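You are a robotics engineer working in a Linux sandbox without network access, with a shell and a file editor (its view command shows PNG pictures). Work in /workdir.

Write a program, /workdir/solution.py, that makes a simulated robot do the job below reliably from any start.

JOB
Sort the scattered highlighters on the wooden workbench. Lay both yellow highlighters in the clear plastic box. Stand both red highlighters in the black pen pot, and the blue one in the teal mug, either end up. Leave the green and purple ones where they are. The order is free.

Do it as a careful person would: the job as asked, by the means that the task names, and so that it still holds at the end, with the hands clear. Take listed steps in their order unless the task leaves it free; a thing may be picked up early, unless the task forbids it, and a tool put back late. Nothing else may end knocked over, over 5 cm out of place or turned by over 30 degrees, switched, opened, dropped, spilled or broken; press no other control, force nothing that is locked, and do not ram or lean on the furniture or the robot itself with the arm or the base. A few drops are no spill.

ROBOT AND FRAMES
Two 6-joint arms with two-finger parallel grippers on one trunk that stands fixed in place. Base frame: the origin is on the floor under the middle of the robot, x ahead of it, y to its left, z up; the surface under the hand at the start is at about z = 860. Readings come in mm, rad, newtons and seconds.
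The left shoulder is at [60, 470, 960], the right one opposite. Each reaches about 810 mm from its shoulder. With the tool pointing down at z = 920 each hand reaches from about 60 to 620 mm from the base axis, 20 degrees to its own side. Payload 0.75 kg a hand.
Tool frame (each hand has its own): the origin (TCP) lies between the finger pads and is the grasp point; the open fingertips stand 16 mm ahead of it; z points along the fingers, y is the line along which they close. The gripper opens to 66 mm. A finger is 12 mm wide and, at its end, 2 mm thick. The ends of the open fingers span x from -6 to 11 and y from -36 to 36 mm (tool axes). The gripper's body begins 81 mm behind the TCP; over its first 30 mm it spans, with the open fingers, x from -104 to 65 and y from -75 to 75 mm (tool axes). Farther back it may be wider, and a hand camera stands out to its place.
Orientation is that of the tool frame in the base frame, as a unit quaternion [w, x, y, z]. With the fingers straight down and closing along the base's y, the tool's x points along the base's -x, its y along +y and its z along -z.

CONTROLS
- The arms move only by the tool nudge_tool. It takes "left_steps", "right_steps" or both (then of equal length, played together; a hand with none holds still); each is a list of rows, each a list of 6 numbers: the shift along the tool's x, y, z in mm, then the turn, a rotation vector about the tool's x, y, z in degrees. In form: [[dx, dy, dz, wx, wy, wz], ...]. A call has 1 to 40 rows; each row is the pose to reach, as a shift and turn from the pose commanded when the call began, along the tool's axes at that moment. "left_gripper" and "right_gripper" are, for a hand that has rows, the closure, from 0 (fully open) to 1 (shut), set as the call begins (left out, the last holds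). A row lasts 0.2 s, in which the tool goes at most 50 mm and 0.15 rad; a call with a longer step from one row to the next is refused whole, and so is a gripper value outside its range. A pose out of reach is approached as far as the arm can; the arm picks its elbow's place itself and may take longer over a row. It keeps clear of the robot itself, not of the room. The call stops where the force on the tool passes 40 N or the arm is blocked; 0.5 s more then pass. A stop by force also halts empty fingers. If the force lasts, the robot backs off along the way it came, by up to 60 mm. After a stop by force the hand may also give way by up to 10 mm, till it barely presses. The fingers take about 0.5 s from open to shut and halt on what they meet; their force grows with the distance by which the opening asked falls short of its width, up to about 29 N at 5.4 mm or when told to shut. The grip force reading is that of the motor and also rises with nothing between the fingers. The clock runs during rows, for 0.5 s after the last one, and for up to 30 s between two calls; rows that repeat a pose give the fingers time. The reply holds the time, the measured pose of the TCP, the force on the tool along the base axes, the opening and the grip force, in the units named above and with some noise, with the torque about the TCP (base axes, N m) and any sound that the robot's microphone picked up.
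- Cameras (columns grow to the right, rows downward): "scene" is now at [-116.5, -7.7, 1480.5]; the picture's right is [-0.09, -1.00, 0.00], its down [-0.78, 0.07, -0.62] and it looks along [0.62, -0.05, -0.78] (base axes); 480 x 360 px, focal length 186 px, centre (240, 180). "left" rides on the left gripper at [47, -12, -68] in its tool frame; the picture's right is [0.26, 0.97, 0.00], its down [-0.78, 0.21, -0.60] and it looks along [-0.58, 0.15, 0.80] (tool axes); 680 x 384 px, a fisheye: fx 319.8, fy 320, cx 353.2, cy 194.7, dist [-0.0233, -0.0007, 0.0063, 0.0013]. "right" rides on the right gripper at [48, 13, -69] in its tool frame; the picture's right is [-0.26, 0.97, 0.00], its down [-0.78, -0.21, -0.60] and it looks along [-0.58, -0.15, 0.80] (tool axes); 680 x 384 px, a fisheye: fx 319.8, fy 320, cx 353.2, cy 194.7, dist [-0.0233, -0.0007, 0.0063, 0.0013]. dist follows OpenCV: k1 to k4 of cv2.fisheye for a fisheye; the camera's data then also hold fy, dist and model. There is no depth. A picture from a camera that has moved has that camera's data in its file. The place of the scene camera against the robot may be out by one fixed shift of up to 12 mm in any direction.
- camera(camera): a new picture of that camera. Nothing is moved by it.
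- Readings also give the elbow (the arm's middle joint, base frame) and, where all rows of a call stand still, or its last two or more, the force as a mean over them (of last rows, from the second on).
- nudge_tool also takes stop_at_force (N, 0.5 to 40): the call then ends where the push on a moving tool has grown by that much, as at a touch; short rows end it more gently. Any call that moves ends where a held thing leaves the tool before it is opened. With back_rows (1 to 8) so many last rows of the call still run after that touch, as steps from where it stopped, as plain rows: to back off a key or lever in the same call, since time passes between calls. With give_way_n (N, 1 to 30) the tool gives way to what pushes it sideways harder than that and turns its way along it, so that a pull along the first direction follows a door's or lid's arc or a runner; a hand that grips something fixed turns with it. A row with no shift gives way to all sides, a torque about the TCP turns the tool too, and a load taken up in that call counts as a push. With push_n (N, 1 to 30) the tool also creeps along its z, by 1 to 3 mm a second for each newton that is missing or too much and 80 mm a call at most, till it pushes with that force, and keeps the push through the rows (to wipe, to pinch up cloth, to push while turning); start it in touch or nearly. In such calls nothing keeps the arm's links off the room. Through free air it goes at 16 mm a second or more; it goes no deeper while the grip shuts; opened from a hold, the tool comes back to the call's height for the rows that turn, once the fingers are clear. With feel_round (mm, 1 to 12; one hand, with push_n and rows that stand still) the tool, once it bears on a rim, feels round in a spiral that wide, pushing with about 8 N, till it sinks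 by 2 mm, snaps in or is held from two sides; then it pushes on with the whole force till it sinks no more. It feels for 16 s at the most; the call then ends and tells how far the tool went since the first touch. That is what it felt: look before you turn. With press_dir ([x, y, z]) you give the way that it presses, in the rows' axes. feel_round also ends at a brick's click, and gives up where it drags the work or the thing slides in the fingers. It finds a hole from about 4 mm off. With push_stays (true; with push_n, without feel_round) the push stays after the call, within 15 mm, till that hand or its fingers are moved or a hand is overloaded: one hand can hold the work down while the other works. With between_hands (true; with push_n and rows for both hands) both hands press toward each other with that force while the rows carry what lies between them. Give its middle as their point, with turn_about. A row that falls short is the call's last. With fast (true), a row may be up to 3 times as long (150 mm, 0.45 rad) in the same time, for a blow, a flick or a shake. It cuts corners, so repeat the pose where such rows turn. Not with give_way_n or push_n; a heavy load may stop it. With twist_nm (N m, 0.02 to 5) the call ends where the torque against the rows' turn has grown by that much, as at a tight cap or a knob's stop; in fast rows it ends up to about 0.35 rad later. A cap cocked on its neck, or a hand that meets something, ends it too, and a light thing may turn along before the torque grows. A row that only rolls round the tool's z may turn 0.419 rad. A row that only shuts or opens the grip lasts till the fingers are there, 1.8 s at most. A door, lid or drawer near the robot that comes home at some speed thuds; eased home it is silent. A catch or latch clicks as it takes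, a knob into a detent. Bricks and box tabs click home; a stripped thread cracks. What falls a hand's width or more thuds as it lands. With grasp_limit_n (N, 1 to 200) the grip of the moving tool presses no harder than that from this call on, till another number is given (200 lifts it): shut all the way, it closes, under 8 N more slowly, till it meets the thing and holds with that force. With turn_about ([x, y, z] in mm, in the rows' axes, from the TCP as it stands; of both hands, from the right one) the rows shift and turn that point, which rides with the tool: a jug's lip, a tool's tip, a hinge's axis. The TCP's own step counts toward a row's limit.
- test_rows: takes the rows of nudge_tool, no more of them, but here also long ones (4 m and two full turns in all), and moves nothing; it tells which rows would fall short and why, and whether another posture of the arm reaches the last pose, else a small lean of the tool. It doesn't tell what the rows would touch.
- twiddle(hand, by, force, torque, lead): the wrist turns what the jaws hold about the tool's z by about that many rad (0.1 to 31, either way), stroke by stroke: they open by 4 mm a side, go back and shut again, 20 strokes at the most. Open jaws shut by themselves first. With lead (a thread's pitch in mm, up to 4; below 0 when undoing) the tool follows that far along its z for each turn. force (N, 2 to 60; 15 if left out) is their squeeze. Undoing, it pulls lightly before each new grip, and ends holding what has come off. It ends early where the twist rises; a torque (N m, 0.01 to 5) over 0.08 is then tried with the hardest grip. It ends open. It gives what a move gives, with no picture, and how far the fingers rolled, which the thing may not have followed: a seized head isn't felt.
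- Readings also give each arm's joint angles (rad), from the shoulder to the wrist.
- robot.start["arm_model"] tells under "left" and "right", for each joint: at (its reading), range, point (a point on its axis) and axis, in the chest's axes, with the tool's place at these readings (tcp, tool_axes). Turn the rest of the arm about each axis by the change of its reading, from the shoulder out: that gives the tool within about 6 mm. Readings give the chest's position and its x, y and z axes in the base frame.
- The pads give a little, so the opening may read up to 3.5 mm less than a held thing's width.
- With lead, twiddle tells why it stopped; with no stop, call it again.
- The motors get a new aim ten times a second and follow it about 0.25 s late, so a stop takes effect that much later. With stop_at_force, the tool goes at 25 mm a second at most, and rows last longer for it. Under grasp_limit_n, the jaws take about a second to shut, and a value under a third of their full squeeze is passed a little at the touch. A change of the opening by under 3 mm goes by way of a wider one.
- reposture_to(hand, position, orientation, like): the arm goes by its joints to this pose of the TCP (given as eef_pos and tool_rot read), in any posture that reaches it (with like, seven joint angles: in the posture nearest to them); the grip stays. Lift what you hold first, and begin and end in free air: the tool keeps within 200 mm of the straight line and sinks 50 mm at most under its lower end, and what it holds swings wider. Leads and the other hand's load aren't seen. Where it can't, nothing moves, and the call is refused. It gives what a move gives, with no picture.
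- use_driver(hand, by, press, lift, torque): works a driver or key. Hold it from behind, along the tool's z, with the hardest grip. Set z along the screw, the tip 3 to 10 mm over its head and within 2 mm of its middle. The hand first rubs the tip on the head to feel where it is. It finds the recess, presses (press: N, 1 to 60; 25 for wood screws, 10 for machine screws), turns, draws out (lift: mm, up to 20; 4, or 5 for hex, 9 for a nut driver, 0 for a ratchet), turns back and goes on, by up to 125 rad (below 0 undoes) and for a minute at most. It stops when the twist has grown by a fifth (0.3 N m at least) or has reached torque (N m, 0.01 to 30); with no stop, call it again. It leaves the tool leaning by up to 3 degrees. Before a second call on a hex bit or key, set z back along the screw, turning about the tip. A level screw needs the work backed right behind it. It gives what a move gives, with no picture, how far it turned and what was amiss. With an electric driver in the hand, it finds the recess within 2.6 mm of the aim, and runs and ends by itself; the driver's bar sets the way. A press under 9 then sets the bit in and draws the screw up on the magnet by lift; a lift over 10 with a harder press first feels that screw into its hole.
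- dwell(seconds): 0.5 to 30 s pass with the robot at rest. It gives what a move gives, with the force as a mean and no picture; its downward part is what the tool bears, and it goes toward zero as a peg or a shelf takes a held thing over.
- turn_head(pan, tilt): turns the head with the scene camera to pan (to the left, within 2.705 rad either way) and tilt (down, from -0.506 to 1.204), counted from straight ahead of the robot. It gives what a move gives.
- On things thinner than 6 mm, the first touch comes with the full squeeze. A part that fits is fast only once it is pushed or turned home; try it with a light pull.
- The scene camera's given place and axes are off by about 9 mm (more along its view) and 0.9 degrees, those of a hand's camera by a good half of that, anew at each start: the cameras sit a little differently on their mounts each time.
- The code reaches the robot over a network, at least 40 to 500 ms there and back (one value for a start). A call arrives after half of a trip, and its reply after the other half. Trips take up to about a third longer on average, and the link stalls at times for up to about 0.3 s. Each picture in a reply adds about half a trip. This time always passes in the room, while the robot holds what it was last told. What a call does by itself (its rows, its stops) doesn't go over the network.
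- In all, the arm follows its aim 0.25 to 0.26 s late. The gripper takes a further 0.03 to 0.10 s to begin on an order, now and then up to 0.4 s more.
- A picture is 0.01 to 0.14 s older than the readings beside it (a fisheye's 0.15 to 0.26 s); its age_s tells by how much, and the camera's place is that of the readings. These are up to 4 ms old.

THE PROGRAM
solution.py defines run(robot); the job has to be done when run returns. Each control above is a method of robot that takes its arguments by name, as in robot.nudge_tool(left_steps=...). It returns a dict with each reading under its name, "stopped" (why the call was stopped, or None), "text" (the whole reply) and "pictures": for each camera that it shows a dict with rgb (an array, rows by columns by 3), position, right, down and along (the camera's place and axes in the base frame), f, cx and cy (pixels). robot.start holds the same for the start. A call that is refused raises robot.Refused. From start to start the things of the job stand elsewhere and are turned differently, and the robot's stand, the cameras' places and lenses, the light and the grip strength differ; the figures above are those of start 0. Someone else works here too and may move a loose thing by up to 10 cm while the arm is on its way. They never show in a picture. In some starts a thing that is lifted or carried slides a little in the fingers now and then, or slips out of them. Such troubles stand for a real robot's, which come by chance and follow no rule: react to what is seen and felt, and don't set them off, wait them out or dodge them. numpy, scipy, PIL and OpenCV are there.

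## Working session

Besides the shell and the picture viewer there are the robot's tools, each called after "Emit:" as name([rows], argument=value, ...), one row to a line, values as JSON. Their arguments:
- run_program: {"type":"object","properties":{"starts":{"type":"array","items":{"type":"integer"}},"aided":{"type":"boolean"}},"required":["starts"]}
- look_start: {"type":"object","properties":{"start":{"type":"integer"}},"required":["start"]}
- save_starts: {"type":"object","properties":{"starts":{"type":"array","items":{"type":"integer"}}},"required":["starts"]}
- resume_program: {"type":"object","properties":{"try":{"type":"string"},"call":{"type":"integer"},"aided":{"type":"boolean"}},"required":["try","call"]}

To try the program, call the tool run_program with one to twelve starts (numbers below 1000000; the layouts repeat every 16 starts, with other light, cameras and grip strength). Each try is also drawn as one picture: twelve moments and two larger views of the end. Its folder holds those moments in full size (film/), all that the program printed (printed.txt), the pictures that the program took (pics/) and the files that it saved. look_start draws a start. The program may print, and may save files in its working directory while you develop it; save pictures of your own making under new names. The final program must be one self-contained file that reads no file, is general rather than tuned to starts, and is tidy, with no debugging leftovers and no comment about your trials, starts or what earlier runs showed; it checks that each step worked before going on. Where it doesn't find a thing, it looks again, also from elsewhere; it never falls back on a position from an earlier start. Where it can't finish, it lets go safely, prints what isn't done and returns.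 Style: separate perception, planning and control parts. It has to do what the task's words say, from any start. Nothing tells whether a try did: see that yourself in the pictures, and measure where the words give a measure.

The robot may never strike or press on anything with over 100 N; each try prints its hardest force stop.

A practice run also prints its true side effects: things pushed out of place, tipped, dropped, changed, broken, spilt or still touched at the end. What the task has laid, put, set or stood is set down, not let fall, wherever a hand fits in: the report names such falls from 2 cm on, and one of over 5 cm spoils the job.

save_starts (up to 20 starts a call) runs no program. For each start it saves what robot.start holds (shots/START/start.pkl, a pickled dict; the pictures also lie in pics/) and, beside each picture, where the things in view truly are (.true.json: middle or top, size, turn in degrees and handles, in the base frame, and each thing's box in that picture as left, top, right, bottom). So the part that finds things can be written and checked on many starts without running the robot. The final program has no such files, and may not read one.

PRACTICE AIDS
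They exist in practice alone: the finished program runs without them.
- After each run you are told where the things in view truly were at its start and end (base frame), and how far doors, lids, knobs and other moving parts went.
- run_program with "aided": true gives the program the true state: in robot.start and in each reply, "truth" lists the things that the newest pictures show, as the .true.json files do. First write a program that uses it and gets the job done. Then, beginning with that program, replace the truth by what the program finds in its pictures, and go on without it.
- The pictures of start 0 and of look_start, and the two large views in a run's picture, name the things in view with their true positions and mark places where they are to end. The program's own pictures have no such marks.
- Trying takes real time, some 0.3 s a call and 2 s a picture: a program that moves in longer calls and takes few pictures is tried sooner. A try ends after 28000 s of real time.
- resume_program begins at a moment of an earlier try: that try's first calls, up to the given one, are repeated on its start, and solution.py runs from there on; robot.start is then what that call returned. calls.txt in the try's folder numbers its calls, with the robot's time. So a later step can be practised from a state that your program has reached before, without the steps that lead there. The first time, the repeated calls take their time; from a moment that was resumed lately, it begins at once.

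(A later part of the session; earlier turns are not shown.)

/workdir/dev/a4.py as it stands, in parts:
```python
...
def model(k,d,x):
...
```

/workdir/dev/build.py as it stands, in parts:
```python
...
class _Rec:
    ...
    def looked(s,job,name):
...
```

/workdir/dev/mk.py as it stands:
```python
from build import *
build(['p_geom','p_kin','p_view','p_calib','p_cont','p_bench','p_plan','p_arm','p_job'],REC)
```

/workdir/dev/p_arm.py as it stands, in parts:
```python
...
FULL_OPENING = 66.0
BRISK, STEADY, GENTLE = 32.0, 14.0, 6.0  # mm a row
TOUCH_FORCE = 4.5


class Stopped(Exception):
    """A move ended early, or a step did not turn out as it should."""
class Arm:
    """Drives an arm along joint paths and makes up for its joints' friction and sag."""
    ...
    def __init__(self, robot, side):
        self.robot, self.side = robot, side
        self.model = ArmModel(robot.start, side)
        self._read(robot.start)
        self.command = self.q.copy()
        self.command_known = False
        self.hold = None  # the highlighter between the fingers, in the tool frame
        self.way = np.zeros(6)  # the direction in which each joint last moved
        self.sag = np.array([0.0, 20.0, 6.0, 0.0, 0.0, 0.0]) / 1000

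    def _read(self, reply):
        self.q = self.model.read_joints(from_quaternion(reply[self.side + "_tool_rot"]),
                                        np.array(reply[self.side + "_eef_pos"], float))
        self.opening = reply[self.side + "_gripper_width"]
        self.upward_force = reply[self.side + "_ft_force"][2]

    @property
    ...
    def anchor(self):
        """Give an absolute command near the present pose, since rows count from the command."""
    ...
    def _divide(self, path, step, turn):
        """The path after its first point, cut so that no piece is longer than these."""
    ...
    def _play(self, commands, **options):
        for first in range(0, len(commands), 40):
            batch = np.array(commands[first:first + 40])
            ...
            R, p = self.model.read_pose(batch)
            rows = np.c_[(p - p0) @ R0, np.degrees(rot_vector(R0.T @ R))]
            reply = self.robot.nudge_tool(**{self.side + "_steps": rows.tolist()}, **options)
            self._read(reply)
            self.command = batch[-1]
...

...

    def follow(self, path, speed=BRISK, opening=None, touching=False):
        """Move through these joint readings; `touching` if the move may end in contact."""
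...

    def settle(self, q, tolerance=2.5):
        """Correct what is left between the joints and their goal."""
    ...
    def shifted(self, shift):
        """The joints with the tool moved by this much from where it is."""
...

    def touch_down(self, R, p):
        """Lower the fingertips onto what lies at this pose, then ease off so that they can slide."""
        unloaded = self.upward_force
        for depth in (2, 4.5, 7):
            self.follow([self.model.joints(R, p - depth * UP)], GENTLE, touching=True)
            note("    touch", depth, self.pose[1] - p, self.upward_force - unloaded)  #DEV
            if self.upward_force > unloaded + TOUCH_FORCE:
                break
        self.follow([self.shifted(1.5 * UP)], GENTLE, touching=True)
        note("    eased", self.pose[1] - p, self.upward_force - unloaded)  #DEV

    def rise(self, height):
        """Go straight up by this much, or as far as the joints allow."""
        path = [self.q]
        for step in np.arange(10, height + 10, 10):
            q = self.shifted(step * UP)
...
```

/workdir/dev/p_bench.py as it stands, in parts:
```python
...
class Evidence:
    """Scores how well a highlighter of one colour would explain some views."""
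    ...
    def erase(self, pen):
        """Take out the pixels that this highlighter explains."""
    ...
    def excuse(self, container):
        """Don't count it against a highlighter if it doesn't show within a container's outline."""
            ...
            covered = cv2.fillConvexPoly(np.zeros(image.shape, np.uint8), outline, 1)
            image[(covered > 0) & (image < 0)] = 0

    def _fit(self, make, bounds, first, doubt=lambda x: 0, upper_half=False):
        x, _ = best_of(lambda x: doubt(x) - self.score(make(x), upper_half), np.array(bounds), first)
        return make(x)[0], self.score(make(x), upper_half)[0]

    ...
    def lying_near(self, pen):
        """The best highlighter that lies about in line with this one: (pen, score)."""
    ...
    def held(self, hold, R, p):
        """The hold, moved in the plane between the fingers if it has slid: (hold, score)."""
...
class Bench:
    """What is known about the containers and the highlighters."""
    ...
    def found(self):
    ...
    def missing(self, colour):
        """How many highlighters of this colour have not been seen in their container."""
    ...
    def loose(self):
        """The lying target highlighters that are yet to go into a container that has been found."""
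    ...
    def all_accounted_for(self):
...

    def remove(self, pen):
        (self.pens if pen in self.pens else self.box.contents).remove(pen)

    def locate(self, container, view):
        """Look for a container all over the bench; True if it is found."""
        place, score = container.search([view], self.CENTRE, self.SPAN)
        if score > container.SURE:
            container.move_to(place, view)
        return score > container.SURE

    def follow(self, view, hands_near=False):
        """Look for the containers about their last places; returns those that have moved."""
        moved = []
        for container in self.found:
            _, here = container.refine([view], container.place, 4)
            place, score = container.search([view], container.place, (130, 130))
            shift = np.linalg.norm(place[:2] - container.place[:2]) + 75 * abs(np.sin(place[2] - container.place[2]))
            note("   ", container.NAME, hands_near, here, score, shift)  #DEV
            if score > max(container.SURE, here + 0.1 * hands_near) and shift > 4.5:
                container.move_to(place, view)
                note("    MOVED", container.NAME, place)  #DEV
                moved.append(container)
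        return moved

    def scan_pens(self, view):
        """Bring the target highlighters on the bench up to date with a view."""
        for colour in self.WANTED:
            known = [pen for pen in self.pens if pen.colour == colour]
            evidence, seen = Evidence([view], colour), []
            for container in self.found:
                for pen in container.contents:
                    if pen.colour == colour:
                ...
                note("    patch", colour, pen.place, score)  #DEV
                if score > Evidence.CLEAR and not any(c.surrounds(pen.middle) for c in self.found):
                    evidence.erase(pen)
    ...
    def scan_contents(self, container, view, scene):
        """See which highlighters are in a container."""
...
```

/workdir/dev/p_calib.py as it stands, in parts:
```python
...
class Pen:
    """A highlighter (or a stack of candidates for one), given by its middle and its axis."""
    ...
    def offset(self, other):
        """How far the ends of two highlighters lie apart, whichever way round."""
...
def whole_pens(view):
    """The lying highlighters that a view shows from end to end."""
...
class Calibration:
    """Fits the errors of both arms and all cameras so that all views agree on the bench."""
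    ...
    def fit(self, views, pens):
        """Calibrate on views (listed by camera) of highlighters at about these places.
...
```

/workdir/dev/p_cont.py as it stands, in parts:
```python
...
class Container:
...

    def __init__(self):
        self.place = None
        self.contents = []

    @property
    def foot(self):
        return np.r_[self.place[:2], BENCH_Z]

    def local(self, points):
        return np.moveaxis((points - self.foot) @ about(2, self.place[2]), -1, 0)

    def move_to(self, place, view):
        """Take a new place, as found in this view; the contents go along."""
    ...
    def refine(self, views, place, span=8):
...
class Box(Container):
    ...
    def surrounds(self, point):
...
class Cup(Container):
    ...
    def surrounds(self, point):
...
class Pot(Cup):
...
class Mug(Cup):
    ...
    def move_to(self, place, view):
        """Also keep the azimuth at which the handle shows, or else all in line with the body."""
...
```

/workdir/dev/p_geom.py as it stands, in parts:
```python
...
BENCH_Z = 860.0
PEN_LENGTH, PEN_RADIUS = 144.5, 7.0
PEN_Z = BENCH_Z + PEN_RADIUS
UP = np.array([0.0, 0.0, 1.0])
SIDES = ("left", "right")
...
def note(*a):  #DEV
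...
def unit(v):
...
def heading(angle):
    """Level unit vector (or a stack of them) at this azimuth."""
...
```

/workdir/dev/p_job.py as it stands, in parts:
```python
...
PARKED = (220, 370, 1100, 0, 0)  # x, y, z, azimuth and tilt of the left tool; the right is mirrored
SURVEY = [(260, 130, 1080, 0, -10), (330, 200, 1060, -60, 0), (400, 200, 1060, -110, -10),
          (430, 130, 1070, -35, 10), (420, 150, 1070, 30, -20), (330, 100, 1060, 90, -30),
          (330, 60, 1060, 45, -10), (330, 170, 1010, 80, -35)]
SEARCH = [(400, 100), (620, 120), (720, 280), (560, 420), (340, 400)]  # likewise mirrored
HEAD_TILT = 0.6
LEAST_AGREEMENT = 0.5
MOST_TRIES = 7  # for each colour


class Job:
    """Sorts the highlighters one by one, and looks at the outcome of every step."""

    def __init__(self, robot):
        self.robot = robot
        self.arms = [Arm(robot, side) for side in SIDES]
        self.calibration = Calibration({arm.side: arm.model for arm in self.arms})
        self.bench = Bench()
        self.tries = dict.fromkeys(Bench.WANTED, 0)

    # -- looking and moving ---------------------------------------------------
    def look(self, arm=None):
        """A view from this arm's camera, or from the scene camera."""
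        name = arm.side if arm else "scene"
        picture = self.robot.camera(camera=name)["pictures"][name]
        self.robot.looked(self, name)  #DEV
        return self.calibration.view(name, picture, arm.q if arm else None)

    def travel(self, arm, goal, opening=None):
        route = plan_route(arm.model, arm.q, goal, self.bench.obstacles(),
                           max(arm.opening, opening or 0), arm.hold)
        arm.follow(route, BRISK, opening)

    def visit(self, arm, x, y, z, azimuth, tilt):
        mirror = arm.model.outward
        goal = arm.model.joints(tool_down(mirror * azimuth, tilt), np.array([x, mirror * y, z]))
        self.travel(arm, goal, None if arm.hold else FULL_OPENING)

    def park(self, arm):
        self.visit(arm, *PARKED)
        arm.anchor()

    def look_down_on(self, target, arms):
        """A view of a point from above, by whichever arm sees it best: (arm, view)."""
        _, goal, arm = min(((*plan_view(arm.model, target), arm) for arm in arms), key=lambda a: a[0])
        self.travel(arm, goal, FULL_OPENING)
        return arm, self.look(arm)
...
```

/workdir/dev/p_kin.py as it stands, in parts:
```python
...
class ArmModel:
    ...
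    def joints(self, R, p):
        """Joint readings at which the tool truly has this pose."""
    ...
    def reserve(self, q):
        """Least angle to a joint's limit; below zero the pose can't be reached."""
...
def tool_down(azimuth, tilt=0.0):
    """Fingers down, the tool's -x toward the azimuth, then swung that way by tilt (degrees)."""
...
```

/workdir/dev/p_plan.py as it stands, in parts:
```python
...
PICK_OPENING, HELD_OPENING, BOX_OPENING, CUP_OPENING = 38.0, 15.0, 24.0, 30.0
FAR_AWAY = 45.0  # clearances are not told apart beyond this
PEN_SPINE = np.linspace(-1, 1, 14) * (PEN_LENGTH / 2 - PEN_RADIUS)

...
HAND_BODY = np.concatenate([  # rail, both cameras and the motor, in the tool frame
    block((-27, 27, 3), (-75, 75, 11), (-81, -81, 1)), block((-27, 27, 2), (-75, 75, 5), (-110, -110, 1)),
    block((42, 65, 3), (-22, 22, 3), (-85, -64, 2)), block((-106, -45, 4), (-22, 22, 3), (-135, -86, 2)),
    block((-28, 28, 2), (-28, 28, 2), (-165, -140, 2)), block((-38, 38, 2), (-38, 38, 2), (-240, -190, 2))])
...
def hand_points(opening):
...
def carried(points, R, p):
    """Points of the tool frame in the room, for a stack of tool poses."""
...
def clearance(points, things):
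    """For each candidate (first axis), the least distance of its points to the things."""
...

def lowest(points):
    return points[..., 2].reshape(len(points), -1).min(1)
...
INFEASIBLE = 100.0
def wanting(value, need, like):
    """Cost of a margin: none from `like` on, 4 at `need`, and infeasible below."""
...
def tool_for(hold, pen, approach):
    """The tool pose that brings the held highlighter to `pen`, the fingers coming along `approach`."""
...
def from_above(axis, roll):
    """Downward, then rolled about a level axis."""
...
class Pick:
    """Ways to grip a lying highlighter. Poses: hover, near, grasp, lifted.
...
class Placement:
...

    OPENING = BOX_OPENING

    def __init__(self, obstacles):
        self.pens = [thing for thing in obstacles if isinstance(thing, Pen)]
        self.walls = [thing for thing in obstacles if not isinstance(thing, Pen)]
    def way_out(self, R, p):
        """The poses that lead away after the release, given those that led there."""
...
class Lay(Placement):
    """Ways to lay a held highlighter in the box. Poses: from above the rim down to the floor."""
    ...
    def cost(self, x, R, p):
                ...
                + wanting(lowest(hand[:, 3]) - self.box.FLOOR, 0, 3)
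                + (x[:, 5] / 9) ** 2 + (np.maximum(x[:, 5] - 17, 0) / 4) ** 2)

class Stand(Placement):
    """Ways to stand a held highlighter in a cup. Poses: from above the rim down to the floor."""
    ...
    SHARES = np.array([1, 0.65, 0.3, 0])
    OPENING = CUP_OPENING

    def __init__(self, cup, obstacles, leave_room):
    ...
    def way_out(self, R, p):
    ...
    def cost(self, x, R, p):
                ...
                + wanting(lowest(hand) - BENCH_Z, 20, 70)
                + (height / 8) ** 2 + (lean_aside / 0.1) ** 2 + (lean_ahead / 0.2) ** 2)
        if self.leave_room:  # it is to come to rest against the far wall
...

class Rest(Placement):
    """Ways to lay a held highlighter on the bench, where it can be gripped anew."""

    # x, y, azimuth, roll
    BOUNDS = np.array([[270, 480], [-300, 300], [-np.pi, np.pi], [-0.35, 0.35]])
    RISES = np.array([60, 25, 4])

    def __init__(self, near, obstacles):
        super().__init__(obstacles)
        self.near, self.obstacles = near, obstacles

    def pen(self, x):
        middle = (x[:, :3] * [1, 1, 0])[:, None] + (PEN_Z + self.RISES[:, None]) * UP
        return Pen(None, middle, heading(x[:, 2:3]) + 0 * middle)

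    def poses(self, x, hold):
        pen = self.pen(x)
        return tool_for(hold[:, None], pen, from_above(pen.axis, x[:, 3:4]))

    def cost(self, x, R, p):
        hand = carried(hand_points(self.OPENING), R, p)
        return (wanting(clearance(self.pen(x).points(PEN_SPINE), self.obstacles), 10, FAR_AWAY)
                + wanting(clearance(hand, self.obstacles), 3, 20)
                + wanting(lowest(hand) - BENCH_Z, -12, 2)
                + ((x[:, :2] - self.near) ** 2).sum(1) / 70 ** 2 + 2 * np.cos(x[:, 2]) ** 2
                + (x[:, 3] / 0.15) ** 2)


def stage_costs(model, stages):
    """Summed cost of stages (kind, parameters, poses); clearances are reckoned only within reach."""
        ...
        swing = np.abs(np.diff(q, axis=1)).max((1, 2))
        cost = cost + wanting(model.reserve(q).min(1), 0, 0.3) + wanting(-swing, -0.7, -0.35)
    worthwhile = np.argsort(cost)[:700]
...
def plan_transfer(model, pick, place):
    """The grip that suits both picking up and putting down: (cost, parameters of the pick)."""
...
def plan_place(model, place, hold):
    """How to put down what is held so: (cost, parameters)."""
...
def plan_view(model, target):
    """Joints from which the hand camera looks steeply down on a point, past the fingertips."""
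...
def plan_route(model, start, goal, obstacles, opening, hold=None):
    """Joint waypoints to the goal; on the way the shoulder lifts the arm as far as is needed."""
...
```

```bash
cd /workdir/dev && python - <<'EOF'
def sub(f,a,b):
    s=open(f).read(); assert s.count(a)==1,(f,a,s.count(a)); open(f,'w').write(s.replace(a,b))
# ---- arm
s=open('p_arm.py').read()
a=s.index('    def touch_down'); b=s.index('    def rise')
s=s[:a]+'''    def touch_down(self, R, p):
        """Lower the tool to about this pose, till the fingertips rest on something."""
        for depth in (1, 4, 7, 10):
            height = self.pose[1][2]
            self.follow([self.model.joints(R, p - depth * UP)], GENTLE, touching=True)
            note("    touch", depth, self.pose[1] - p, self.upward_force)  #DEV
            if height - self.pose[1][2] < 1:
                break

    def ease_off(self):
        """Take the load off the fingertips, so that they can slide, without lifting them."""
        self.way = np.clip((self.shifted(UP) - self.q) / 0.001, -0.9, 0.9)
        self._play(self._divide([self.command, self.q - self.sag + self.FRICTION * self.way], 47, 0.14))

'''+s[b:]
s=s.replace('TOUCH_FORCE = 4.5\n','').replace('''        self.upward_force = reply[self.side + "_ft_force"][2]
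''','''        self.upward_force = reply[self.side + "_ft_force"][2]  #DEV
''')
s=s.replace('''            reply = self.robot.nudge_tool(**{self.side + "_steps": rows.tolist()}, **options)
''','''            self.parked = False
            reply = self.robot.nudge_tool(**{self.side + "_steps": rows.tolist()}, **options)
''').replace('''        self.hold = None  #''','''        self.parked = False
        self.hold = None  #''')
open('p_arm.py','w').write(s)
# ---- bench
s=open('p_bench.py').read()
a=s.index('    def locate('); b=s.index('    def scan_pens')
s=s[:a]+'''    def locate(self, container, view):
        """Look for a container all over the bench; True if it is found."""
        place, score = container.search([view], self.CENTRE, self.SPAN)
        note("    locate", container.NAME, view.name, place, score)  #DEV
        if score > container.SURE:
            container.move_to(place, view)
            container.usual_score = -1.0 if view.fisheye else score
        return score > container.SURE

    def follow(self, scene, hands_near=False):
        """Look for the containers about their last places; returns those that have moved."""
        moved = []
        for container in self.found:
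            _, here = container.refine([scene], container.place, 4)
            place, score = container.search([scene], container.place, (130, 130))
            note("   ", container.NAME, hands_near, here, score, container.shift_to(place), container.usual_score)  #DEV
            container.in_sight = here > 0.5 * container.usual_score
            if score > max(container.SURE, here + (0.1 if hands_near else 0.02)):
                container.move_to(place, scene)
                note("    MOVED", container.NAME, place)  #DEV
                moved.append(container)
            elif not (container.in_sight or hands_near):
                container.forget()
                self.locate(container, scene)
                moved.append(container)
        return moved

'''+s[b:]
open('p_bench.py','w').write(s)
sub('p_cont.py','''    def __init__(self):
        self.place = None
        self.contents = []
''','''    def __init__(self):
        self.forget()

    def forget(self):
        self.place, self.contents = None, []
        self.usual_score = -1.0  # in the scene camera, with the hands out of the way
        self.in_sight = False

    def shift_to(self, place):  #DEV
        return np.linalg.norm(place[:2] - self.place[:2]) + 75 * abs(np.sin(place[2] - self.place[2]))  #DEV
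''')
# ---- plan
sub('p_plan.py','''    OPENING = BOX_OPENING

    def __init__(self, obstacles):''','''    OPENING = BOX_OPENING
    SLIDE = 7.0  # how far the highlighter may be off its place in the fingers

    def __init__(self, obstacles):''')
sub('p_plan.py','    OPENING = CUP_OPENING\n','    OPENING, SLIDE = CUP_OPENING, 11.0\n')
sub('p_plan.py','''def lowest(points):''','''def screening(container, R, p):
    """Cost of standing with the hand's body in the scene camera's line to a container."""
    sight = unit(SCENE_CAMERA - container.foot - 50 * UP)
    apart = np.cross(carried(HAND_BODY, R, p) - container.foot - 50 * UP, sight)
    return (np.maximum(50 - np.linalg.norm(apart, axis=-1), 0) ** 2).sum(-1) / 70 ** 2


def lowest(points):''')
sub('p_plan.py','''PEN_SPINE =''','''SCENE_CAMERA = np.array([-100.0, 0.0, 1510.0])
PEN_SPINE =''')
sub('p_plan.py','''                + (x[:, 5] / 9) ** 2''','''                + screening(self.box, R[:, 0], p[:, 0]) + (x[:, 5] / 9) ** 2''')
sub('p_plan.py','''                + (height / 8) ** 2''','''                + screening(self.cup, R[:, 0], p[:, 0]) + (height / 8) ** 2''')
sub('p_plan.py','cost = cost + wanting(model.reserve(q).min(1), 0, 0.3) +','cost = cost + 1.5 * wanting(model.reserve(q).min(1), 0, 0.3) +')
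s=open('p_plan.py').read()
a=s.index('class Rest'); b=s.index('def stage_costs')
s=s[:a]+'''class Rest(Placement):
    """Ways to lay a held highlighter on the bench, where it can be gripped anew."""

    # x, y, azimuth, roll, slope
    BOUNDS = np.array([[270, 480], [-300, 300], [-np.pi, np.pi], [-0.35, 0.35], [-1.1, 1.1]])
    RISES = np.array([60, 25, 4])

    def __init__(self, near, obstacles):
        super().__init__(obstacles)
        self.near = near

    def pen(self, x):
        slope = x[:, 4, None, None] ** 3
        height = PEN_Z + self.RISES[:, None] + np.abs(np.sin(slope)) * PEN_LENGTH / 2
        middle = (x[:, :3] * [1, 1, 0])[:, None] + height * UP
        return Pen(None, middle, heading(x[:, 2:3]) + np.tan(slope) * UP + 0 * middle)

    def poses(self, x, hold):
        return tool_for(hold[:, None], self.pen(x), from_above(heading(x[:, 2:3]), x[:, 3:4]))

    def cost(self, x, R, p):
        hand, obstacles = carried(hand_points(self.OPENING), R, p), self.pens + self.walls
        return (wanting(clearance(self.pen(x).points(PEN_SPINE), obstacles), 10, FAR_AWAY)
                + wanting(clearance(hand, obstacles), 3, 20) + wanting(lowest(hand) - BENCH_Z, -5, 3)
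                + ((x[:, :2] - self.near) ** 2).sum(1) / 70 ** 2 + 2 * np.cos(x[:, 2]) ** 2
                + (x[:, 3] / 0.15) ** 2 + 25 * np.abs(x[:, 4]) ** 3)


'''+s[b:]
open('p_plan.py','w').write(s)
s=open('p_job.py').read()
a=s.index('LEAST_AGREEMENT =')
s=s[:a]+'''LEAST_AGREEMENT = 0.5
MOST_SURVEYS, MOST_SEARCHES, MOST_PICKS, MOST_DELIVERIES, MOST_STEPS = 3, 4, 7, 6, 150


class Job:
    """Sorts the highlighters. Each step is chosen from what was last seen and felt."""

    def __init__(self, robot):
        self.robot = robot
        self.arms = [Arm(robot, side) for side in SIDES]
        self.calibration = Calibration({arm.side: arm.model for arm in self.arms})
        self.calibrated = False
        self.bench = Bench()
        self.unchecked = [self.bench.box]  # the containers that are to be looked into
        self.surveys = self.searches = 0
        self.picks = dict.fromkeys(Bench.WANTED, 0)
        self.deliveries = 0  # of the highlighter now held
        self.destination = None  # its container, or None for the bench
        self.looked_past_hand = False

    # -- looking and moving ---------------------------------------------------
    def look(self, arm=None):
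        """A view from this arm's camera, or from the scene camera."""
        name = arm.side if arm else "scene"
        picture = self.robot.camera(camera=name)["pictures"][name]
        self.robot.looked(self, name)  #DEV
        return self.calibration.view(name, picture, arm.q if arm else None)

    def travel(self, arm, goal, opening=None):
        route = plan_route(arm.model, arm.q, goal, self.bench.obstacles(),
                           max(arm.opening, opening or 0), arm.hold)
        arm.follow(route, BRISK, opening)

    def visit(self, arm, x, y, z, azimuth, tilt):
        mirror = arm.model.outward
        goal = arm.model.joints(tool_down(mirror * azimuth, tilt), np.array([x, mirror * y, z]))
        self.travel(arm, goal, None if arm.hold else FULL_OPENING)

    def park(self, arm):
        self.visit(arm, *PARKED)
        arm.anchor()
        arm.parked = True

    def look_down_on(self, target, arms):
        """A view of a point from above, by whichever arm sees it best: (arm, view)."""
        _, goal, arm = min(((*plan_view(arm.model, target), arm) for arm in arms), key=lambda a: a[0])
        self.travel(arm, goal, FULL_OPENING)
        return arm, self.look(arm)

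    def back_off(self, arm):
        """Lift the hand, with what it holds, above the rims."""
        points = hand_points(arm.opening)
        if arm.hold:
            points = np.concatenate([points, arm.hold.points(PEN_SPINE)])
        lacking = Pot.TOP + 20 - carried(points, *arm.pose)[:, 2].min()
        if lacking > 10:
            arm.rise(lacking)

    def withdraw(self, arm):
        """Take a hand that has nothing to deliver out of the way."""
        if arm.hold:
            print(f"The {arm.hold.colour} highlighter has slipped out of the fingers.")
            note("SLIPPED", arm.opening)  #DEV
            arm.hold, self.unchecked = None, self.bench.found
        if arm.opening < BOX_OPENING - 2:
            arm.grip(BOX_OPENING)
        self.back_off(arm)
        self.park(arm)

    # -- getting to know the bench ----------------------------------------------
    def survey(self):
        """Calibrate arms and cameras on views of the highlighters, and find the containers."""
        self.robot.turn_head(pan=0, tilt=HEAD_TILT + 0.05 * self.surveys)
        self.surveys += 1
        scene = self.look()
        self.bench.locate_all(scene)
        pens = [pen for pen in whole_pens(scene) if not self.bench.contains(pen)]
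        if len(pens) < 3:
            raise Stopped("too few highlighters are in view")
        views = {"scene": [scene], "left": [], "right": []}
        for arm in self.arms:
            for pose in SURVEY:
                self.visit(arm, *pose)
                views[arm.side].append(self.look(arm))
            self.park(arm)
        self.bench.pens, agreement = self.calibration.fit(views, pens)
        note("agreement", agreement, [(p.colour, p.place.round(1).tolist()) for p in self.bench.pens])  #DEV
        if agreement < LEAST_AGREEMENT:
            raise Stopped("the cameras don't agree on where the highlighters lie")
        self.bench.locate_all(self.look())
        self.calibrated = True

    def review(self, arm=None):
        """Look over the bench with the hands parked; containers that moved are to be looked into."""
        scene = self.look()
        self.unchecked += [c for c in self.bench.follow(scene) if c not in self.unchecked]
        return scene

    def inspect(self, container):
        """Look into a container from above."""
        arm, view = self.look_down_on(container.foot + 50 * UP, self.arms)
        self.park(arm)
        self.unchecked.remove(container)
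        scene = self.review()
        if container not in self.unchecked:
            self.bench.scan_contents(container, view, scene)
        note("contents", container.NAME, [(p.colour, p.middle.round().tolist(), p.axis.round(2).tolist()) for p in container.contents])  #DEV

    def search(self):
        """Look all over the bench with the hand cameras, till nothing is unaccounted for."""
        note("SEARCH")  #DEV
        self.searches += 1
        self.unchecked = list(self.bench.containers)
        for arm, (x, y) in itertools.product(self.arms, SEARCH):
            if self.bench.all_accounted_for():
                break
            for other in self.arms:
                if other is not arm and not other.parked:
                    self.park(other)
            _, view = self.look_down_on(np.array([x, arm.model.outward * y, BENCH_Z]), [arm])
            for container in self.bench.containers:
                if container not in self.bench.found:
                    self.bench.locate(container, view)
            self.bench.scan_pens(view)

    # -- picking up -------------------------------------------------------------
    def placement(self, container, colour, without=None):
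        """The ways to put a highlighter into a container, or onto the bench if that is None."""
        obstacles = [thing for thing in self.bench.obstacles() if thing is not without]
        home = self.bench.home[colour]
        if container not in self.bench.found:
            return Rest(np.array([370, 0.3 * home.place[1] if home in self.bench.found else 0]), obstacles)
        if container is self.bench.box:
            return Lay(container, obstacles)
        return Stand(container, obstacles, leave_room=self.bench.missing(colour) > 1)

    def choose(self, pen):
        """Arm, grip and destination: the container, or else a handier place on the bench."""
        pick = Pick(pen, self.bench.obstacles())
        for container in (self.bench.home[pen.colour], None):
            place = self.placement(container, pen.colour, pen)
            cost, grip, arm = min(((*plan_transfer(arm.model, pick, place), arm) for arm in self.arms),
                                  key=lambda plan: plan[0])
            note("plan", pen.colour, pen.place, arm.side, cost, grip)  #DEV
            if cost < INFEASIBLE:
                return arm, grip, container
        raise Stopped(f"neither hand can get at the {pen.colour} highlighter")

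    def confirm_pick(self, arm, pen):
        """Check that nothing has been moved, and take the highlighter's place from close by."""
        if self.bench.follow(self.look(), hands_near=True):
            raise Stopped("a container has been moved")
        seen, score = Evidence([self.look(arm)], pen.colour).lying_near(pen)
        note("  pen", score, seen.middle - pen.middle, pen.offset(seen))  #DEV
        if score < Evidence.SEEN or pen.offset(seen) > 22:
            raise Stopped(f"the {pen.colour} highlighter is no longer where it was")
        pen.middle, pen.axis = seen.middle, seen.axis

    def fetch(self, pen):
        """Pick up a highlighter, looking again on the way down."""
        def pose(stage):
            R, p = Pick(pen, []).poses(grip)
            return R[0, stage], p[0, stage]

        self.picks[pen.colour] += 1
        arm, grip, self.destination = self.choose(pen)
        self.travel(arm, arm.model.joints(*pose(0)), PICK_OPENING)
        self.confirm_pick(arm, pen)
        arm.follow([arm.model.joints(*pose(1))], STEADY)
        self.confirm_pick(arm, pen)
        arm.touch_down(*pose(2))
        if arm.pose[1][2] > pose(2)[1][2] + 8:
            raise Stopped("something is under the fingers")
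        arm.ease_off()
        note("    eased", arm.pose[1] - pose(2)[1], arm.upward_force)  #DEV
        arm.grip(0)
        if not arm.holds_pen:
            raise Stopped(f"the fingers missed the {pen.colour} highlighter")
        R, p = arm.pose
        hold = pen.moved(R.T, -R.T @ p)
        note("  grip", p - pose(2)[1], arm.opening, hold.middle, hold.axis, Pick(pen, []).hold(grip).middle)  #DEV
        arm.hold = Pen(pen.colour, hold.middle * [1, 0, 1], hold.axis * [1, 0, 1] * np.sign(grip[0, 0]))
        self.bench.remove(pen)
        self.deliveries, self.looked_past_hand = 0, False
        arm.follow([arm.model.joints(*pose(3))], STEADY)

    # -- putting down -----------------------------------------------------------
    def confirm_delivery(self, arm, container, slide):
        """Check that the container is in its place and that the highlighter is held as it was."""
        if not arm.holds_pen:
            raise Stopped("the fingers are empty")
        scene = self.look()
        moved = self.bench.follow(scene, hands_near=True)
        evidence = Evidence([scene, self.look(arm)], arm.hold.colour)
        evidence.excuse(container)
        seen, score = evidence.held(arm.hold, *arm.pose)
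        note("  held", arm.opening, score, seen.middle - arm.hold.middle, seen.axis - arm.hold.axis, arm.hold.offset(seen))  #DEV
        if arm.hold.offset(seen) > slide:
            arm.hold = seen
            raise Stopped(f"the {seen.colour} highlighter has slid in the fingers")
        if moved:
            raise Stopped("a container has been moved")

    def deliver(self, arm):
        """Carry the held highlighter to its destination and set it down there."""
        self.deliveries += 1
        container = self.destination if self.deliveries <= MOST_DELIVERIES else None
        if self.deliveries > 1:
            self.back_off(arm)
        place = self.placement(container, arm.hold.colour)
        cost, x = plan_place(arm.model, place, arm.hold)
        note("place", type(place).__name__, cost, x)  #DEV
        if cost >= INFEASIBLE:
            self.destination = None
            raise Stopped(f"the {arm.hold.colour} highlighter can't be put there as it is held")
        R, p = (part[0] for part in place.poses(x, arm.hold[None]))
        way = arm.model.joints(R, p)
        self.travel(arm, way[0])
        arm.settle(way[0])
        if not isinstance(place, Rest):
            self.confirm_delivery(arm, container, place.SLIDE)
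            note("  sight", container.in_sight)  #DEV
            if not (container.in_sight or self.looked_past_hand):
                self.looked_past_hand = True
                self.park(arm)
                self.review()
                return
            arm.follow(way[1:2], GENTLE)
            self.confirm_delivery(arm, container, 2 * place.SLIDE)
            self.unchecked.append(container)
        arm.follow(way[1 if isinstance(place, Rest) else 2:], GENTLE, touching=True)
        note("  down", arm.pose[1] - p[-1])  #DEV
        self.look(arm); self.look()  #DEV
        arm.hold = None
        arm.grip(place.OPENING)
        arm.follow(arm.model.joints(*place.way_out(R, p)), STEADY)

    # -- the whole job ----------------------------------------------------------
    def step(self):
        """Take the next step; True when there is none left."""
        for arm in self.arms:
            if arm.hold and arm.holds_pen:
                return self.deliver(arm)
            if not arm.parked:
                return self.withdraw(arm)
        if not self.calibrated:
            return self.surveys == MOST_SURVEYS or self.survey()
        self.unchecked = [c for c in self.bench.found if c in self.unchecked]
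        if self.unchecked:
            return self.inspect(self.unchecked[0])
        self.bench.scan_pens(self.review())
        if self.unchecked:
            return False
        pens = [pen for pen in self.bench.loose() if self.picks[pen.colour] < MOST_PICKS]
        if pens:
            return self.fetch(min(pens, key=lambda pen: self.picks[pen.colour]))
        return self.bench.all_accounted_for() or self.searches == MOST_SEARCHES or self.search()

    def run(self):
        for arm in self.arms:
            arm.anchor()
        for _ in range(MOST_STEPS):
            try:
                if self.step():
                    break
            except (Stopped, self.robot.Refused) as trouble:
                print(f"Looking again: {trouble}"[:120])
                note("TROUBLE", str(trouble), [arm.opening for arm in self.arms])  #DEV
                [self.look(arm) for arm in self.arms if not arm.parked]; self.look()  #DEV
        print({colour: self.bench.missing(colour) for colour in Bench.WANTED})


def run(robot):
    Job(robot).run()
'''
open('p_job.py','w').write(s)
sub('p_bench.py','''    def follow(''','''    def locate_all(self, scene):
        for container in self.containers:
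            container.forget()
            self.locate(container, scene)

    def follow(''')
sub('p_bench.py','''    def remove(''','''    def contains(self, pen):
        return any(container.surrounds(pen.middle) for container in self.found)

    def remove(''')
sub('p_bench.py','not any(c.surrounds(pen.middle) for c in self.found):','not self.contains(pen):')
sub('p_bench.py','''            image[(covered > 0) & (image < 0)] = 0
''','''            image[(covered > 0) & (image < 0)] = 0
        for pen in container.contents:
            if pen.colour == self.colour:
                self.erase(pen)
''')
sub('p_job.py','def review(self, arm=None):','def review(self):')
EOF
python mk.py && cd /tmp && python -c "
import sys; sys.path.insert(0,'/workdir'); import solution" && cd /workdir/dev && python t_plan.py 1 2 9 | cut -c1-150
```

```text
1 y r [5, 4] 2.8 [1 1] [0.49 5.61 0.02] [ 0.75  0.03 23.49  0.17  0.2  10.52  0.27  0.04] t4.4
1 r l [2, 162] 1.8 [-1  1] [ 0.4  45.62  0.01] [-1.43  9.84 -0.19  0.11  0.    3.25] t2.0
1 y r [5, 4] 3.7 [ 1 -1] [ 0.27 33.23  0.01] [ 0.78  0.02 18.99  0.18  0.32 16.19  0.29  0.24] t4.5
1 b r [2173, 0] 0.1 [-1  1] [ 0.17 46.1   0.  ] [ 1.34 -1.71 -1.93 -0.   -0.    3.  ] t2.3
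1 r l [0, 44] 0.2 [-1  1] [ 0.28 46.84  0.  ] [ -1.29 -12.71   1.77   0.01  -0.     3.  ] t2.3
2 y r [112, 1] 1.1 [1 1] [ 0.08 11.7  -0.01] [ 0.71 -0.31 13.24 -0.41  0.31  6.77  0.07  0.45] t3.5
2 r l [2, 63] 1.8 [-1 -1] [ 0.29 46.65 -0.01] [-1.55  9.78  0.08  0.11 -0.    3.31] t2.3
2 y r [53, 3] 3.5 [ 1 -1] [ 0.01 15.03  0.  ] [ 0.92 -0.01  1.29 -0.6   0.32 16.15  0.25  0.5 ] t3.7
2 b r [2345, 0] 0.1 [1 1] [ 0.3  43.33  0.  ] [ 0.83 -0.09 -5.35  0.   -0.    3.  ] t2.0
2 r l [1, 13] 0.5 [1 1] [ 0.07 48.75 -0.02] [ -1.37 -13.36  -0.04   0.01   0.     3.8 ] t2.5
9 y r [27, 3] 3.3 [-1 -1] [0.12 7.72 0.  ] [ 0.37 -2.53 -0.    0.6  -0.28 15.89 -0.13 -0.05] t3.3
9 r l [2, 2172] 1.8 [-1 -1] [ 0.27 46.39 -0.01] [-1.52  9.8   0.09  0.11 -0.    3.36] t1.9
9 y r [32, 19] 14.1 [1 1] [ 0.27 21.99 -0.01] [ 0.48 -8.68 19.86  0.47 -0.13 21.31  0.01 -0.25] t3.4
9 b r [2173, 0] 0.1 [1 1] [ 0.22 43.34 -0.  ] [-0.81 -5.71  6.27  0.    0.    3.  ] t2.1
9 r l [0, 2172] 0.2 [1 1] [ 0.26 46.74 -0.01] [ -1.35 -12.83   1.48   0.02   0.     3.  ] t2.3
```

Emit:
run_program(starts=[7,8,9,10,11,12,13,14,15], aided=true)

```text
start 7: the program ran to its end; ended at 353 s after 194 calls; force stops 0; side effects: none; picture: runs/008_start7/film.png
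truly, at the start (base frame, mm): highlighter middle [376.0, -16.0, 867.0], turned 5.0 degrees; plastic box middle [523.0, -7.0, 893.0], turned -1.0 degrees; highlighter middle [303.0, -26.0, 867.0], turned 5.0 degrees; highlighter middle [344.0, 174.0, 867.0], turned -5.0 degrees; pen pot middle [525.0, 162.0, 909.0], turned 2.0 degrees; highlighter middle [425.0, 164.0, 867.0], turned 5.0 degrees; highlighter middle [420.0, -176.0, 867.0], turned -10.0 degrees; mug middle [542.0, -222.0, 907.0], turned 133.0 degrees; highlighter cap middle [296.0, 29.0, 870.0], turned 5.0 degrees; highlighter cap middle [373.0, 40.0, 870.0], turned 5.0 degrees; highlighter cap middle [427.0, -121.0, 870.0], turned -10.0 degrees; highlighter cap middle [347.0, 230.0, 870.0], turned -5.0 degrees; highlighter cap middle [423.0, 220.0, 870.0], turned 5.0 degrees; highlighter middle [536.0, -15.0, 871.0], turned -13.0 degrees; highlighter cap middle [547.0, 40.0, 874.0], turned -13.0 degrees
truly, at the end (base frame, mm): highlighter middle [521.0, -14.0, 871.0], turned -11.0 degrees; plastic box middle [523.0, -7.0, 893.0], turned -1.0 degrees; highlighter middle [557.0, -14.0, 871.0], turned -11.0 degrees; highlighter middle [533.0, 149.0, 928.0], turned -84.0 degrees; pen pot middle [525.0, 162.0, 909.0], turned 2.0 degrees; highlighter middle [544.0, 176.0, 928.0], turned -6.0 degrees; highlighter middle [554.0, -262.0, 946.0], turned -155.0 degrees; mug middle [542.0, -222.0, 907.0], turned 133.0 degrees; highlighter cap middle [531.0, 149.0, 984.0], turned -84.0 degrees; highlighter cap middle [553.0, 179.0, 983.0], turned -6.0 degrees
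{'yellow': 0, 'red': 0, 'blue': 0}

start 8: the program ran to its end; ended at 420 s after 199 calls; force stops 0; side effects: pen yellow/cap came off; picture: runs/008_start8/film.png
truly, at the start (base frame, mm): highlighter middle [376.0, 84.0, 867.0], turned 5.0 degrees; plastic box middle [578.0, 40.0, 893.0], turned -172.0 degrees; highlighter middle [303.0, 74.0, 867.0], turned 5.0 degrees; highlighter middle [344.0, 274.0, 867.0], turned -5.0 degrees; pen pot middle [605.0, 308.0, 909.0], turned 132.0 degrees; highlighter middle [425.0, 264.0, 867.0], turned 5.0 degrees; highlighter middle [420.0, -76.0, 867.0], turned -10.0 degrees; mug middle [509.0, -174.0, 907.0], turned 73.0 degrees; highlighter cap middle [296.0, 129.0, 870.0], turned 5.0 degrees; highlighter cap middle [373.0, 140.0, 870.0], turned 5.0 degrees; highlighter cap middle [347.0, 330.0, 870.0], turned -5.0 degrees; highlighter cap middle [427.0, -21.0, 870.0], turned -10.0 degrees; highlighter cap middle [423.0, 320.0, 870.0], turned 5.0 degrees; highlighter cap middle [562.0, -10.0, 874.0], turned 175.0 degrees; highlighter middle [564.0, 46.0, 871.0], turned 175.0 degrees
truly, at the end (base frame, mm): highlighter middle [597.0, 47.0, 871.0], turned 172.0 degrees; plastic box middle [578.0, 40.0, 893.0], turned -173.0 degrees; highlighter middle [577.0, 32.0, 871.0], turned -7.0 degrees; highlighter middle [603.0, 323.0, 928.0], turned -69.0 degrees; pen pot middle [605.0, 308.0, 909.0], turned 132.0 degrees; highlighter middle [623.0, 288.0, 943.0], turned 0.0 degrees; highlighter middle [505.0, -209.0, 947.0], turned -154.0 degrees; mug middle [509.0, -174.0, 907.0], turned 73.0 degrees; highlighter cap middle [601.0, 322.0, 984.0], turned -69.0 degrees
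{'yellow': 0, 'red': 0, 'blue': 0}

start 9: the program ran to its end; ended at 432 s after 201 calls; force stops 0; side effects: none; picture: runs/008_start9/film.png
truly, at the start (base frame, mm): highlighter middle [376.0, -16.0, 867.0], turned 5.0 degrees; plastic box middle [545.0, -79.0, 893.0], turned 0.0 degrees; highlighter middle [303.0, -26.0, 867.0], turned 5.0 degrees; highlighter middle [344.0, 174.0, 867.0], turned -5.0 degrees; pen pot middle [533.0, 256.0, 909.0], turned 81.0 degrees; highlighter middle [425.0, 164.0, 867.0], turned 5.0 degrees; highlighter middle [420.0, -176.0, 867.0], turned -10.0 degrees; mug middle [612.0, -295.0, 907.0], turned -116.0 degrees; highlighter cap middle [296.0, 29.0, 870.0], turned 5.0 degrees; highlighter cap middle [373.0, 40.0, 870.0], turned 5.0 degrees; highlighter cap middle [347.0, 230.0, 870.0], turned -5.0 degrees; highlighter cap middle [427.0, -121.0, 870.0], turned -10.0 degrees; highlighter cap middle [423.0, 220.0, 870.0], turned 5.0 degrees; highlighter middle [559.0, -86.0, 871.0], turned -12.0 degrees; highlighter cap middle [567.0, -32.0, 874.0], turned -12.0 degrees
truly, at the end (base frame, mm): highlighter middle [513.0, -89.0, 871.0], turned 6.0 degrees; plastic box middle [545.0, -79.0, 893.0], turned 0.0 degrees; highlighter middle [528.0, -88.0, 871.0], turned -172.0 degrees; highlighter middle [530.0, 245.0, 928.0], turned -88.0 degrees; pen pot middle [533.0, 256.0, 909.0], turned 81.0 degrees; highlighter middle [551.0, 276.0, 943.0], turned 96.0 degrees; highlighter middle [623.0, -289.0, 947.0], turned -157.0 degrees; mug middle [612.0, -295.0, 907.0], turned -116.0 degrees; highlighter cap middle [528.0, 245.0, 984.0], turned -88.0 degrees; highlighter cap middle [540.0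, 268.0, 889.0], turned 96.0 degrees
{'yellow': 0, 'red': 0, 'blue': 0}

start 10: the program ran to its end; ended at 456 s after 198 calls; force stops 0; side effects: none; picture: runs/008_start10/film.png
truly, at the start (base frame, mm): highlighter middle [376.0, -16.0, 867.0], turned 5.0 degrees; plastic box middle [550.0, -39.0, 893.0], turned -1.0 degrees; highlighter middle [303.0, -26.0, 867.0], turned 5.0 degrees; highlighter middle [344.0, 174.0, 867.0], turned -5.0 degrees; pen pot middle [548.0, 282.0, 909.0], turned -113.0 degrees; highlighter middle [425.0, 164.0, 867.0], turned 5.0 degrees; highlighter middle [420.0, -176.0, 867.0], turned -10.0 degrees; mug middle [642.0, -203.0, 907.0], turned -158.0 degrees; highlighter cap middle [347.0, 230.0, 870.0], turned -5.0 degrees; highlighter cap middle [296.0, 29.0, 870.0], turned 5.0 degrees; highlighter cap middle [423.0, 220.0, 870.0], turned 5.0 degrees; highlighter cap middle [373.0, 40.0, 870.0], turned 5.0 degrees; highlighter cap middle [427.0, -121.0, 870.0], turned -10.0 degrees; highlighter middle [563.0, -47.0, 871.0], turned -14.0 degrees; highlighter cap middle [574.0, 8.0, 874.0], turned -14.0 degrees
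truly, at the end (base frame, mm): highlighter middle [583.0, -49.0, 871.0], turned -10.0 degrees; plastic box middle [550.0, -39.0, 893.0], turned -1.0 degrees; highlighter middle [549.0, -29.0, 880.0], turned -158.0 degrees; highlighter middle [547.0, 295.0, 928.0], turned 140.0 degrees; pen pot middle [548.0, 282.0, 909.0], turned -113.0 degrees; highlighter middle [556.0, 256.0, 944.0], turned -11.0 degrees; highlighter middle [664.0, -208.0, 947.0], turned -147.0 degrees; mug middle [642.0, -203.0, 907.0], turned -158.0 degrees; highlighter cap middle [549.0, 297.0, 984.0], turned 140.0 degrees; highlighter cap middle [552.0, 267.0, 889.0], turned -11.0 degrees
{'yellow': 0, 'red': 0, 'blue': 0}

start 11: the program ran to its end; ended at 477 s after 201 calls; force stops 0; side effects: none; picture: runs/008_start11/film.png
truly, at the start (base frame, mm): highlighter middle [376.0, -16.0, 867.0], turned 5.0 degrees; plastic box middle [532.0, 12.0, 893.0], turned 96.0 degrees; highlighter middle [303.0, -26.0, 867.0], turned 5.0 degrees; highlighter middle [344.0, 174.0, 867.0], turned -5.0 degrees; pen pot middle [557.0, 172.0, 909.0], turned -143.0 degrees; highlighter middle [425.0, 164.0, 867.0], turned 5.0 degrees; highlighter middle [420.0, -176.0, 867.0], turned -10.0 degrees; mug middle [725.0, -169.0, 907.0], turned 6.0 degrees; highlighter cap middle [296.0, 29.0, 870.0], turned 5.0 degrees; highlighter cap middle [373.0, 40.0, 870.0], turned 5.0 degrees; highlighter cap middle [347.0, 230.0, 870.0], turned -5.0 degrees; highlighter cap middle [427.0, -121.0, 870.0], turned -10.0 degrees; highlighter cap middle [423.0, 220.0, 870.0], turned 5.0 degrees; highlighter cap middle [483.0, 30.0, 874.0], turned 83.0 degrees; highlighter middle [538.0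, 26.0, 871.0], turned 83.0 degrees
truly, at the end (base frame, mm): highlighter middle [542.0, -10.0, 871.0], turned -99.0 degrees; plastic box middle [532.0, 12.0, 893.0], turned 96.0 degrees; highlighter middle [539.0, 8.0, 871.0], turned 82.0 degrees; pen pot middle [557.0, 172.0, 909.0], turned -143.0 degrees; highlighter middle [556.0, 150.0, 928.0], turned -137.0 degrees; highlighter middle [701.0, -173.0, 947.0], turned -173.0 degrees; mug middle [725.0, -169.0, 907.0], turned 6.0 degrees; highlighter cap middle [557.0, 190.0, 984.0], turned 145.0 degrees; highlighter cap middle [554.0, 141.0, 983.0], turned -137.0 degrees
{'yellow': 0, 'red': 0, 'blue': 0}

start 12: the program ran to its end; ended at 384 s after 196 calls; force stops 0; side effects: none; picture: runs/008_start12/film.png
truly, at the start (base frame, mm): highlighter middle [376.0, -66.0, 867.0], turned 5.0 degrees; plastic box middle [556.0, -53.0, 893.0], turned 89.0 degrees; highlighter middle [303.0, -76.0, 867.0], turned 5.0 degrees; highlighter middle [344.0, 124.0, 867.0], turned -5.0 degrees; pen pot middle [582.0, 83.0, 909.0], turned 148.0 degrees; highlighter middle [425.0, 114.0, 867.0], turned 5.0 degrees; highlighter middle [420.0, -226.0, 867.0], turned -10.0 degrees; mug middle [523.0, -278.0, 907.0], turned -80.0 degrees; highlighter cap middle [347.0, 180.0, 870.0], turned -5.0 degrees; highlighter cap middle [296.0, -21.0, 870.0], turned 5.0 degrees; highlighter cap middle [427.0, -171.0, 870.0], turned -10.0 degrees; highlighter cap middle [373.0, -10.0, 870.0], turned 5.0 degrees; highlighter cap middle [423.0, 170.0, 870.0], turned 5.0 degrees; highlighter cap middle [509.0, -30.0, 874.0], turned 77.0 degrees; highlighter middle [564.0, -40.0, 871.0], turned 77.0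 degrees
truly, at the end (base frame, mm): highlighter middle [547.0, -50.0, 871.0], turned 75.0 degrees; plastic box middle [556.0, -54.0, 893.0], turned 90.0 degrees; highlighter middle [545.0, -68.0, 871.0], turned -106.0 degrees; highlighter middle [579.0, 101.0, 928.0], turned 155.0 degrees; pen pot middle [582.0, 83.0, 909.0], turned 148.0 degrees; highlighter middle [588.0, 62.0, 928.0], turned -122.0 degrees; highlighter middle [516.0, -264.0, 931.0], turned -86.0 degrees; mug middle [523.0, -278.0, 907.0], turned -80.0 degrees; highlighter cap middle [514.0, -264.0, 987.0], turned -86.0 degrees
{'yellow': 0, 'red': 0, 'blue': 0}

start 13: the program ran to its end; ended at 387 s after 203 calls; force stops 0; side effects: none; picture: runs/008_start13/film.png
truly, at the start (base frame, mm): highlighter middle [376.0, -16.0, 867.0], turned 5.0 degrees; plastic box middle [562.0, -11.0, 893.0], turned -97.0 degrees; highlighter middle [303.0, -26.0, 867.0], turned 5.0 degrees; highlighter middle [344.0, 174.0, 867.0], turned -5.0 degrees; pen pot middle [664.0, 178.0, 909.0], turned -83.0 degrees; highlighter middle [425.0, 164.0, 867.0], turned 5.0 degrees; highlighter middle [420.0, -176.0, 867.0], turned -10.0 degrees; mug middle [665.0, -257.0, 907.0], turned 74.0 degrees; highlighter cap middle [296.0, 29.0, 870.0], turned 5.0 degrees; highlighter cap middle [373.0, 40.0, 870.0], turned 5.0 degrees; highlighter cap middle [347.0, 230.0, 870.0], turned -5.0 degrees; highlighter cap middle [423.0, 220.0, 870.0], turned 5.0 degrees; highlighter cap middle [427.0, -121.0, 870.0], turned -10.0 degrees; highlighter middle [553.0, -24.0, 871.0], turned -109.0 degrees
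truly, at the end (base frame, mm): highlighter middle [558.0, 19.0, 871.0], turned 88.0 degrees; plastic box middle [562.0, -11.0, 893.0], turned -97.0 degrees; highlighter middle [558.0, 3.0, 871.0], turned -93.0 degrees; highlighter middle [649.0, 173.0, 944.0], turned 93.0 degrees; pen pot middle [664.0, 178.0, 909.0], turned -83.0 degrees; highlighter middle [688.0, 178.0, 928.0], turned -51.0 degrees; highlighter middle [659.0, -287.0, 947.0], turned -148.0 degrees; mug middle [665.0, -257.0, 907.0], turned 74.0 degrees
{'yellow': 0, 'red': 0, 'blue': 0}

start 14: the program ran to its end; ended at 444 s after 205 calls; force stops 0; side effects: none; picture: runs/008_start14/film.png
truly, at the start (base frame, mm): highlighter middle [376.0, -66.0, 867.0], turned 5.0 degrees; plastic box middle [564.0, -79.0, 893.0], turned -92.0 degrees; highlighter middle [303.0, -76.0, 867.0], turned 5.0 degrees; highlighter middle [344.0, 124.0, 867.0], turned -5.0 degrees; pen pot middle [538.0, 192.0, 909.0], turned -180.0 degrees; highlighter middle [425.0, 114.0, 867.0], turned 5.0 degrees; highlighter middle [420.0, -226.0, 867.0], turned -10.0 degrees; mug middle [551.0, -316.0, 907.0], turned -83.0 degrees; highlighter cap middle [296.0, -21.0, 870.0], turned 5.0 degrees; highlighter cap middle [347.0, 180.0, 870.0], turned -5.0 degrees; highlighter cap middle [373.0, -10.0, 870.0], turned 5.0 degrees; highlighter cap middle [423.0, 170.0, 870.0], turned 5.0 degrees; highlighter cap middle [427.0, -171.0, 870.0], turned -10.0 degrees; highlighter middle [556.0, -92.0, 871.0], turned -104.0 degrees; highlighter cap middle [611.0, -103.0, 874.0], turned -104.0 degrees
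truly, at the end (base frame, mm): highlighter middle [553.0, -65.0, 871.0], turned 57.0 degrees; plastic box middle [564.0, -79.0, 893.0], turned -92.0 degrees; highlighter middle [550.0, -79.0, 876.0], turned -119.0 degrees; highlighter middle [542.0, 207.0, 928.0], turned 152.0 degrees; pen pot middle [538.0, 192.0, 909.0], turned -180.0 degrees; highlighter middle [552.0, 169.0, 943.0], turned -5.0 degrees; highlighter middle [541.0, -309.0, 931.0], turned -76.0 degrees; mug middle [551.0, -316.0, 907.0], turned -83.0 degrees; highlighter cap middle [539.0, -309.0, 987.0], turned -76.0 degrees; highlighter cap middle [543.0, 209.0, 984.0], turned 152.0 degrees; highlighter cap middle [542.0, 180.0, 889.0], turned -5.0 degrees
{'yellow': 0, 'red': 0, 'blue': 0}

start 15: the program ran to its end; ended at 369 s after 201 calls; force stops 0; side effects: none; picture: runs/008_start15/film.png
truly, at the start (base frame, mm): highlighter middle [376.0, -16.0, 867.0], turned 5.0 degrees; plastic box middle [556.0, -21.0, 893.0], turned 100.0 degrees; highlighter middle [303.0, -26.0, 867.0], turned 5.0 degrees; highlighter middle [344.0, 174.0, 867.0], turned -5.0 degrees; pen pot middle [550.0, 259.0, 909.0], turned 129.0 degrees; highlighter middle [425.0, 164.0, 867.0], turned 5.0 degrees; highlighter middle [420.0, -176.0, 867.0], turned -10.0 degrees; mug middle [540.0, -201.0, 907.0], turned -136.0 degrees; highlighter cap middle [347.0, 230.0, 870.0], turned -5.0 degrees; highlighter cap middle [296.0, 29.0, 870.0], turned 5.0 degrees; highlighter cap middle [423.0, 220.0, 870.0], turned 5.0 degrees; highlighter cap middle [373.0, 40.0, 870.0], turned 5.0 degrees; highlighter cap middle [427.0, -121.0, 870.0], turned -10.0 degrees; highlighter cap middle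 [505.0, -7.0, 874.0], turned 88.0 degrees; highlighter middle [561.0, -7.0, 871.0], turned 88.0 degrees
truly, at the end (base frame, mm): highlighter middle [549.0, -20.0, 871.0], turned 82.0 degrees; plastic box middle [556.0, -20.0, 893.0], turned 100.0 degrees; highlighter middle [569.0, -61.0, 871.0], turned -82.0 degrees; highlighter middle [558.0, 248.0, 944.0], turned 179.0 degrees; pen pot middle [550.0, 259.0, 909.0], turned 129.0 degrees; highlighter middle [567.0, 279.0, 943.0], turned 102.0 degrees; highlighter middle [558.0, -198.0, 947.0], turned -123.0 degrees; mug middle [540.0, -201.0, 907.0], turned -136.0 degrees; highlighter cap middle [558.0, 271.0, 889.0], turned 102.0 degrees; highlighter cap middle [558.0, 246.0, 888.0], turned 179.0 degrees
{'yellow': 0, 'red': 0, 'blue': 0}
```

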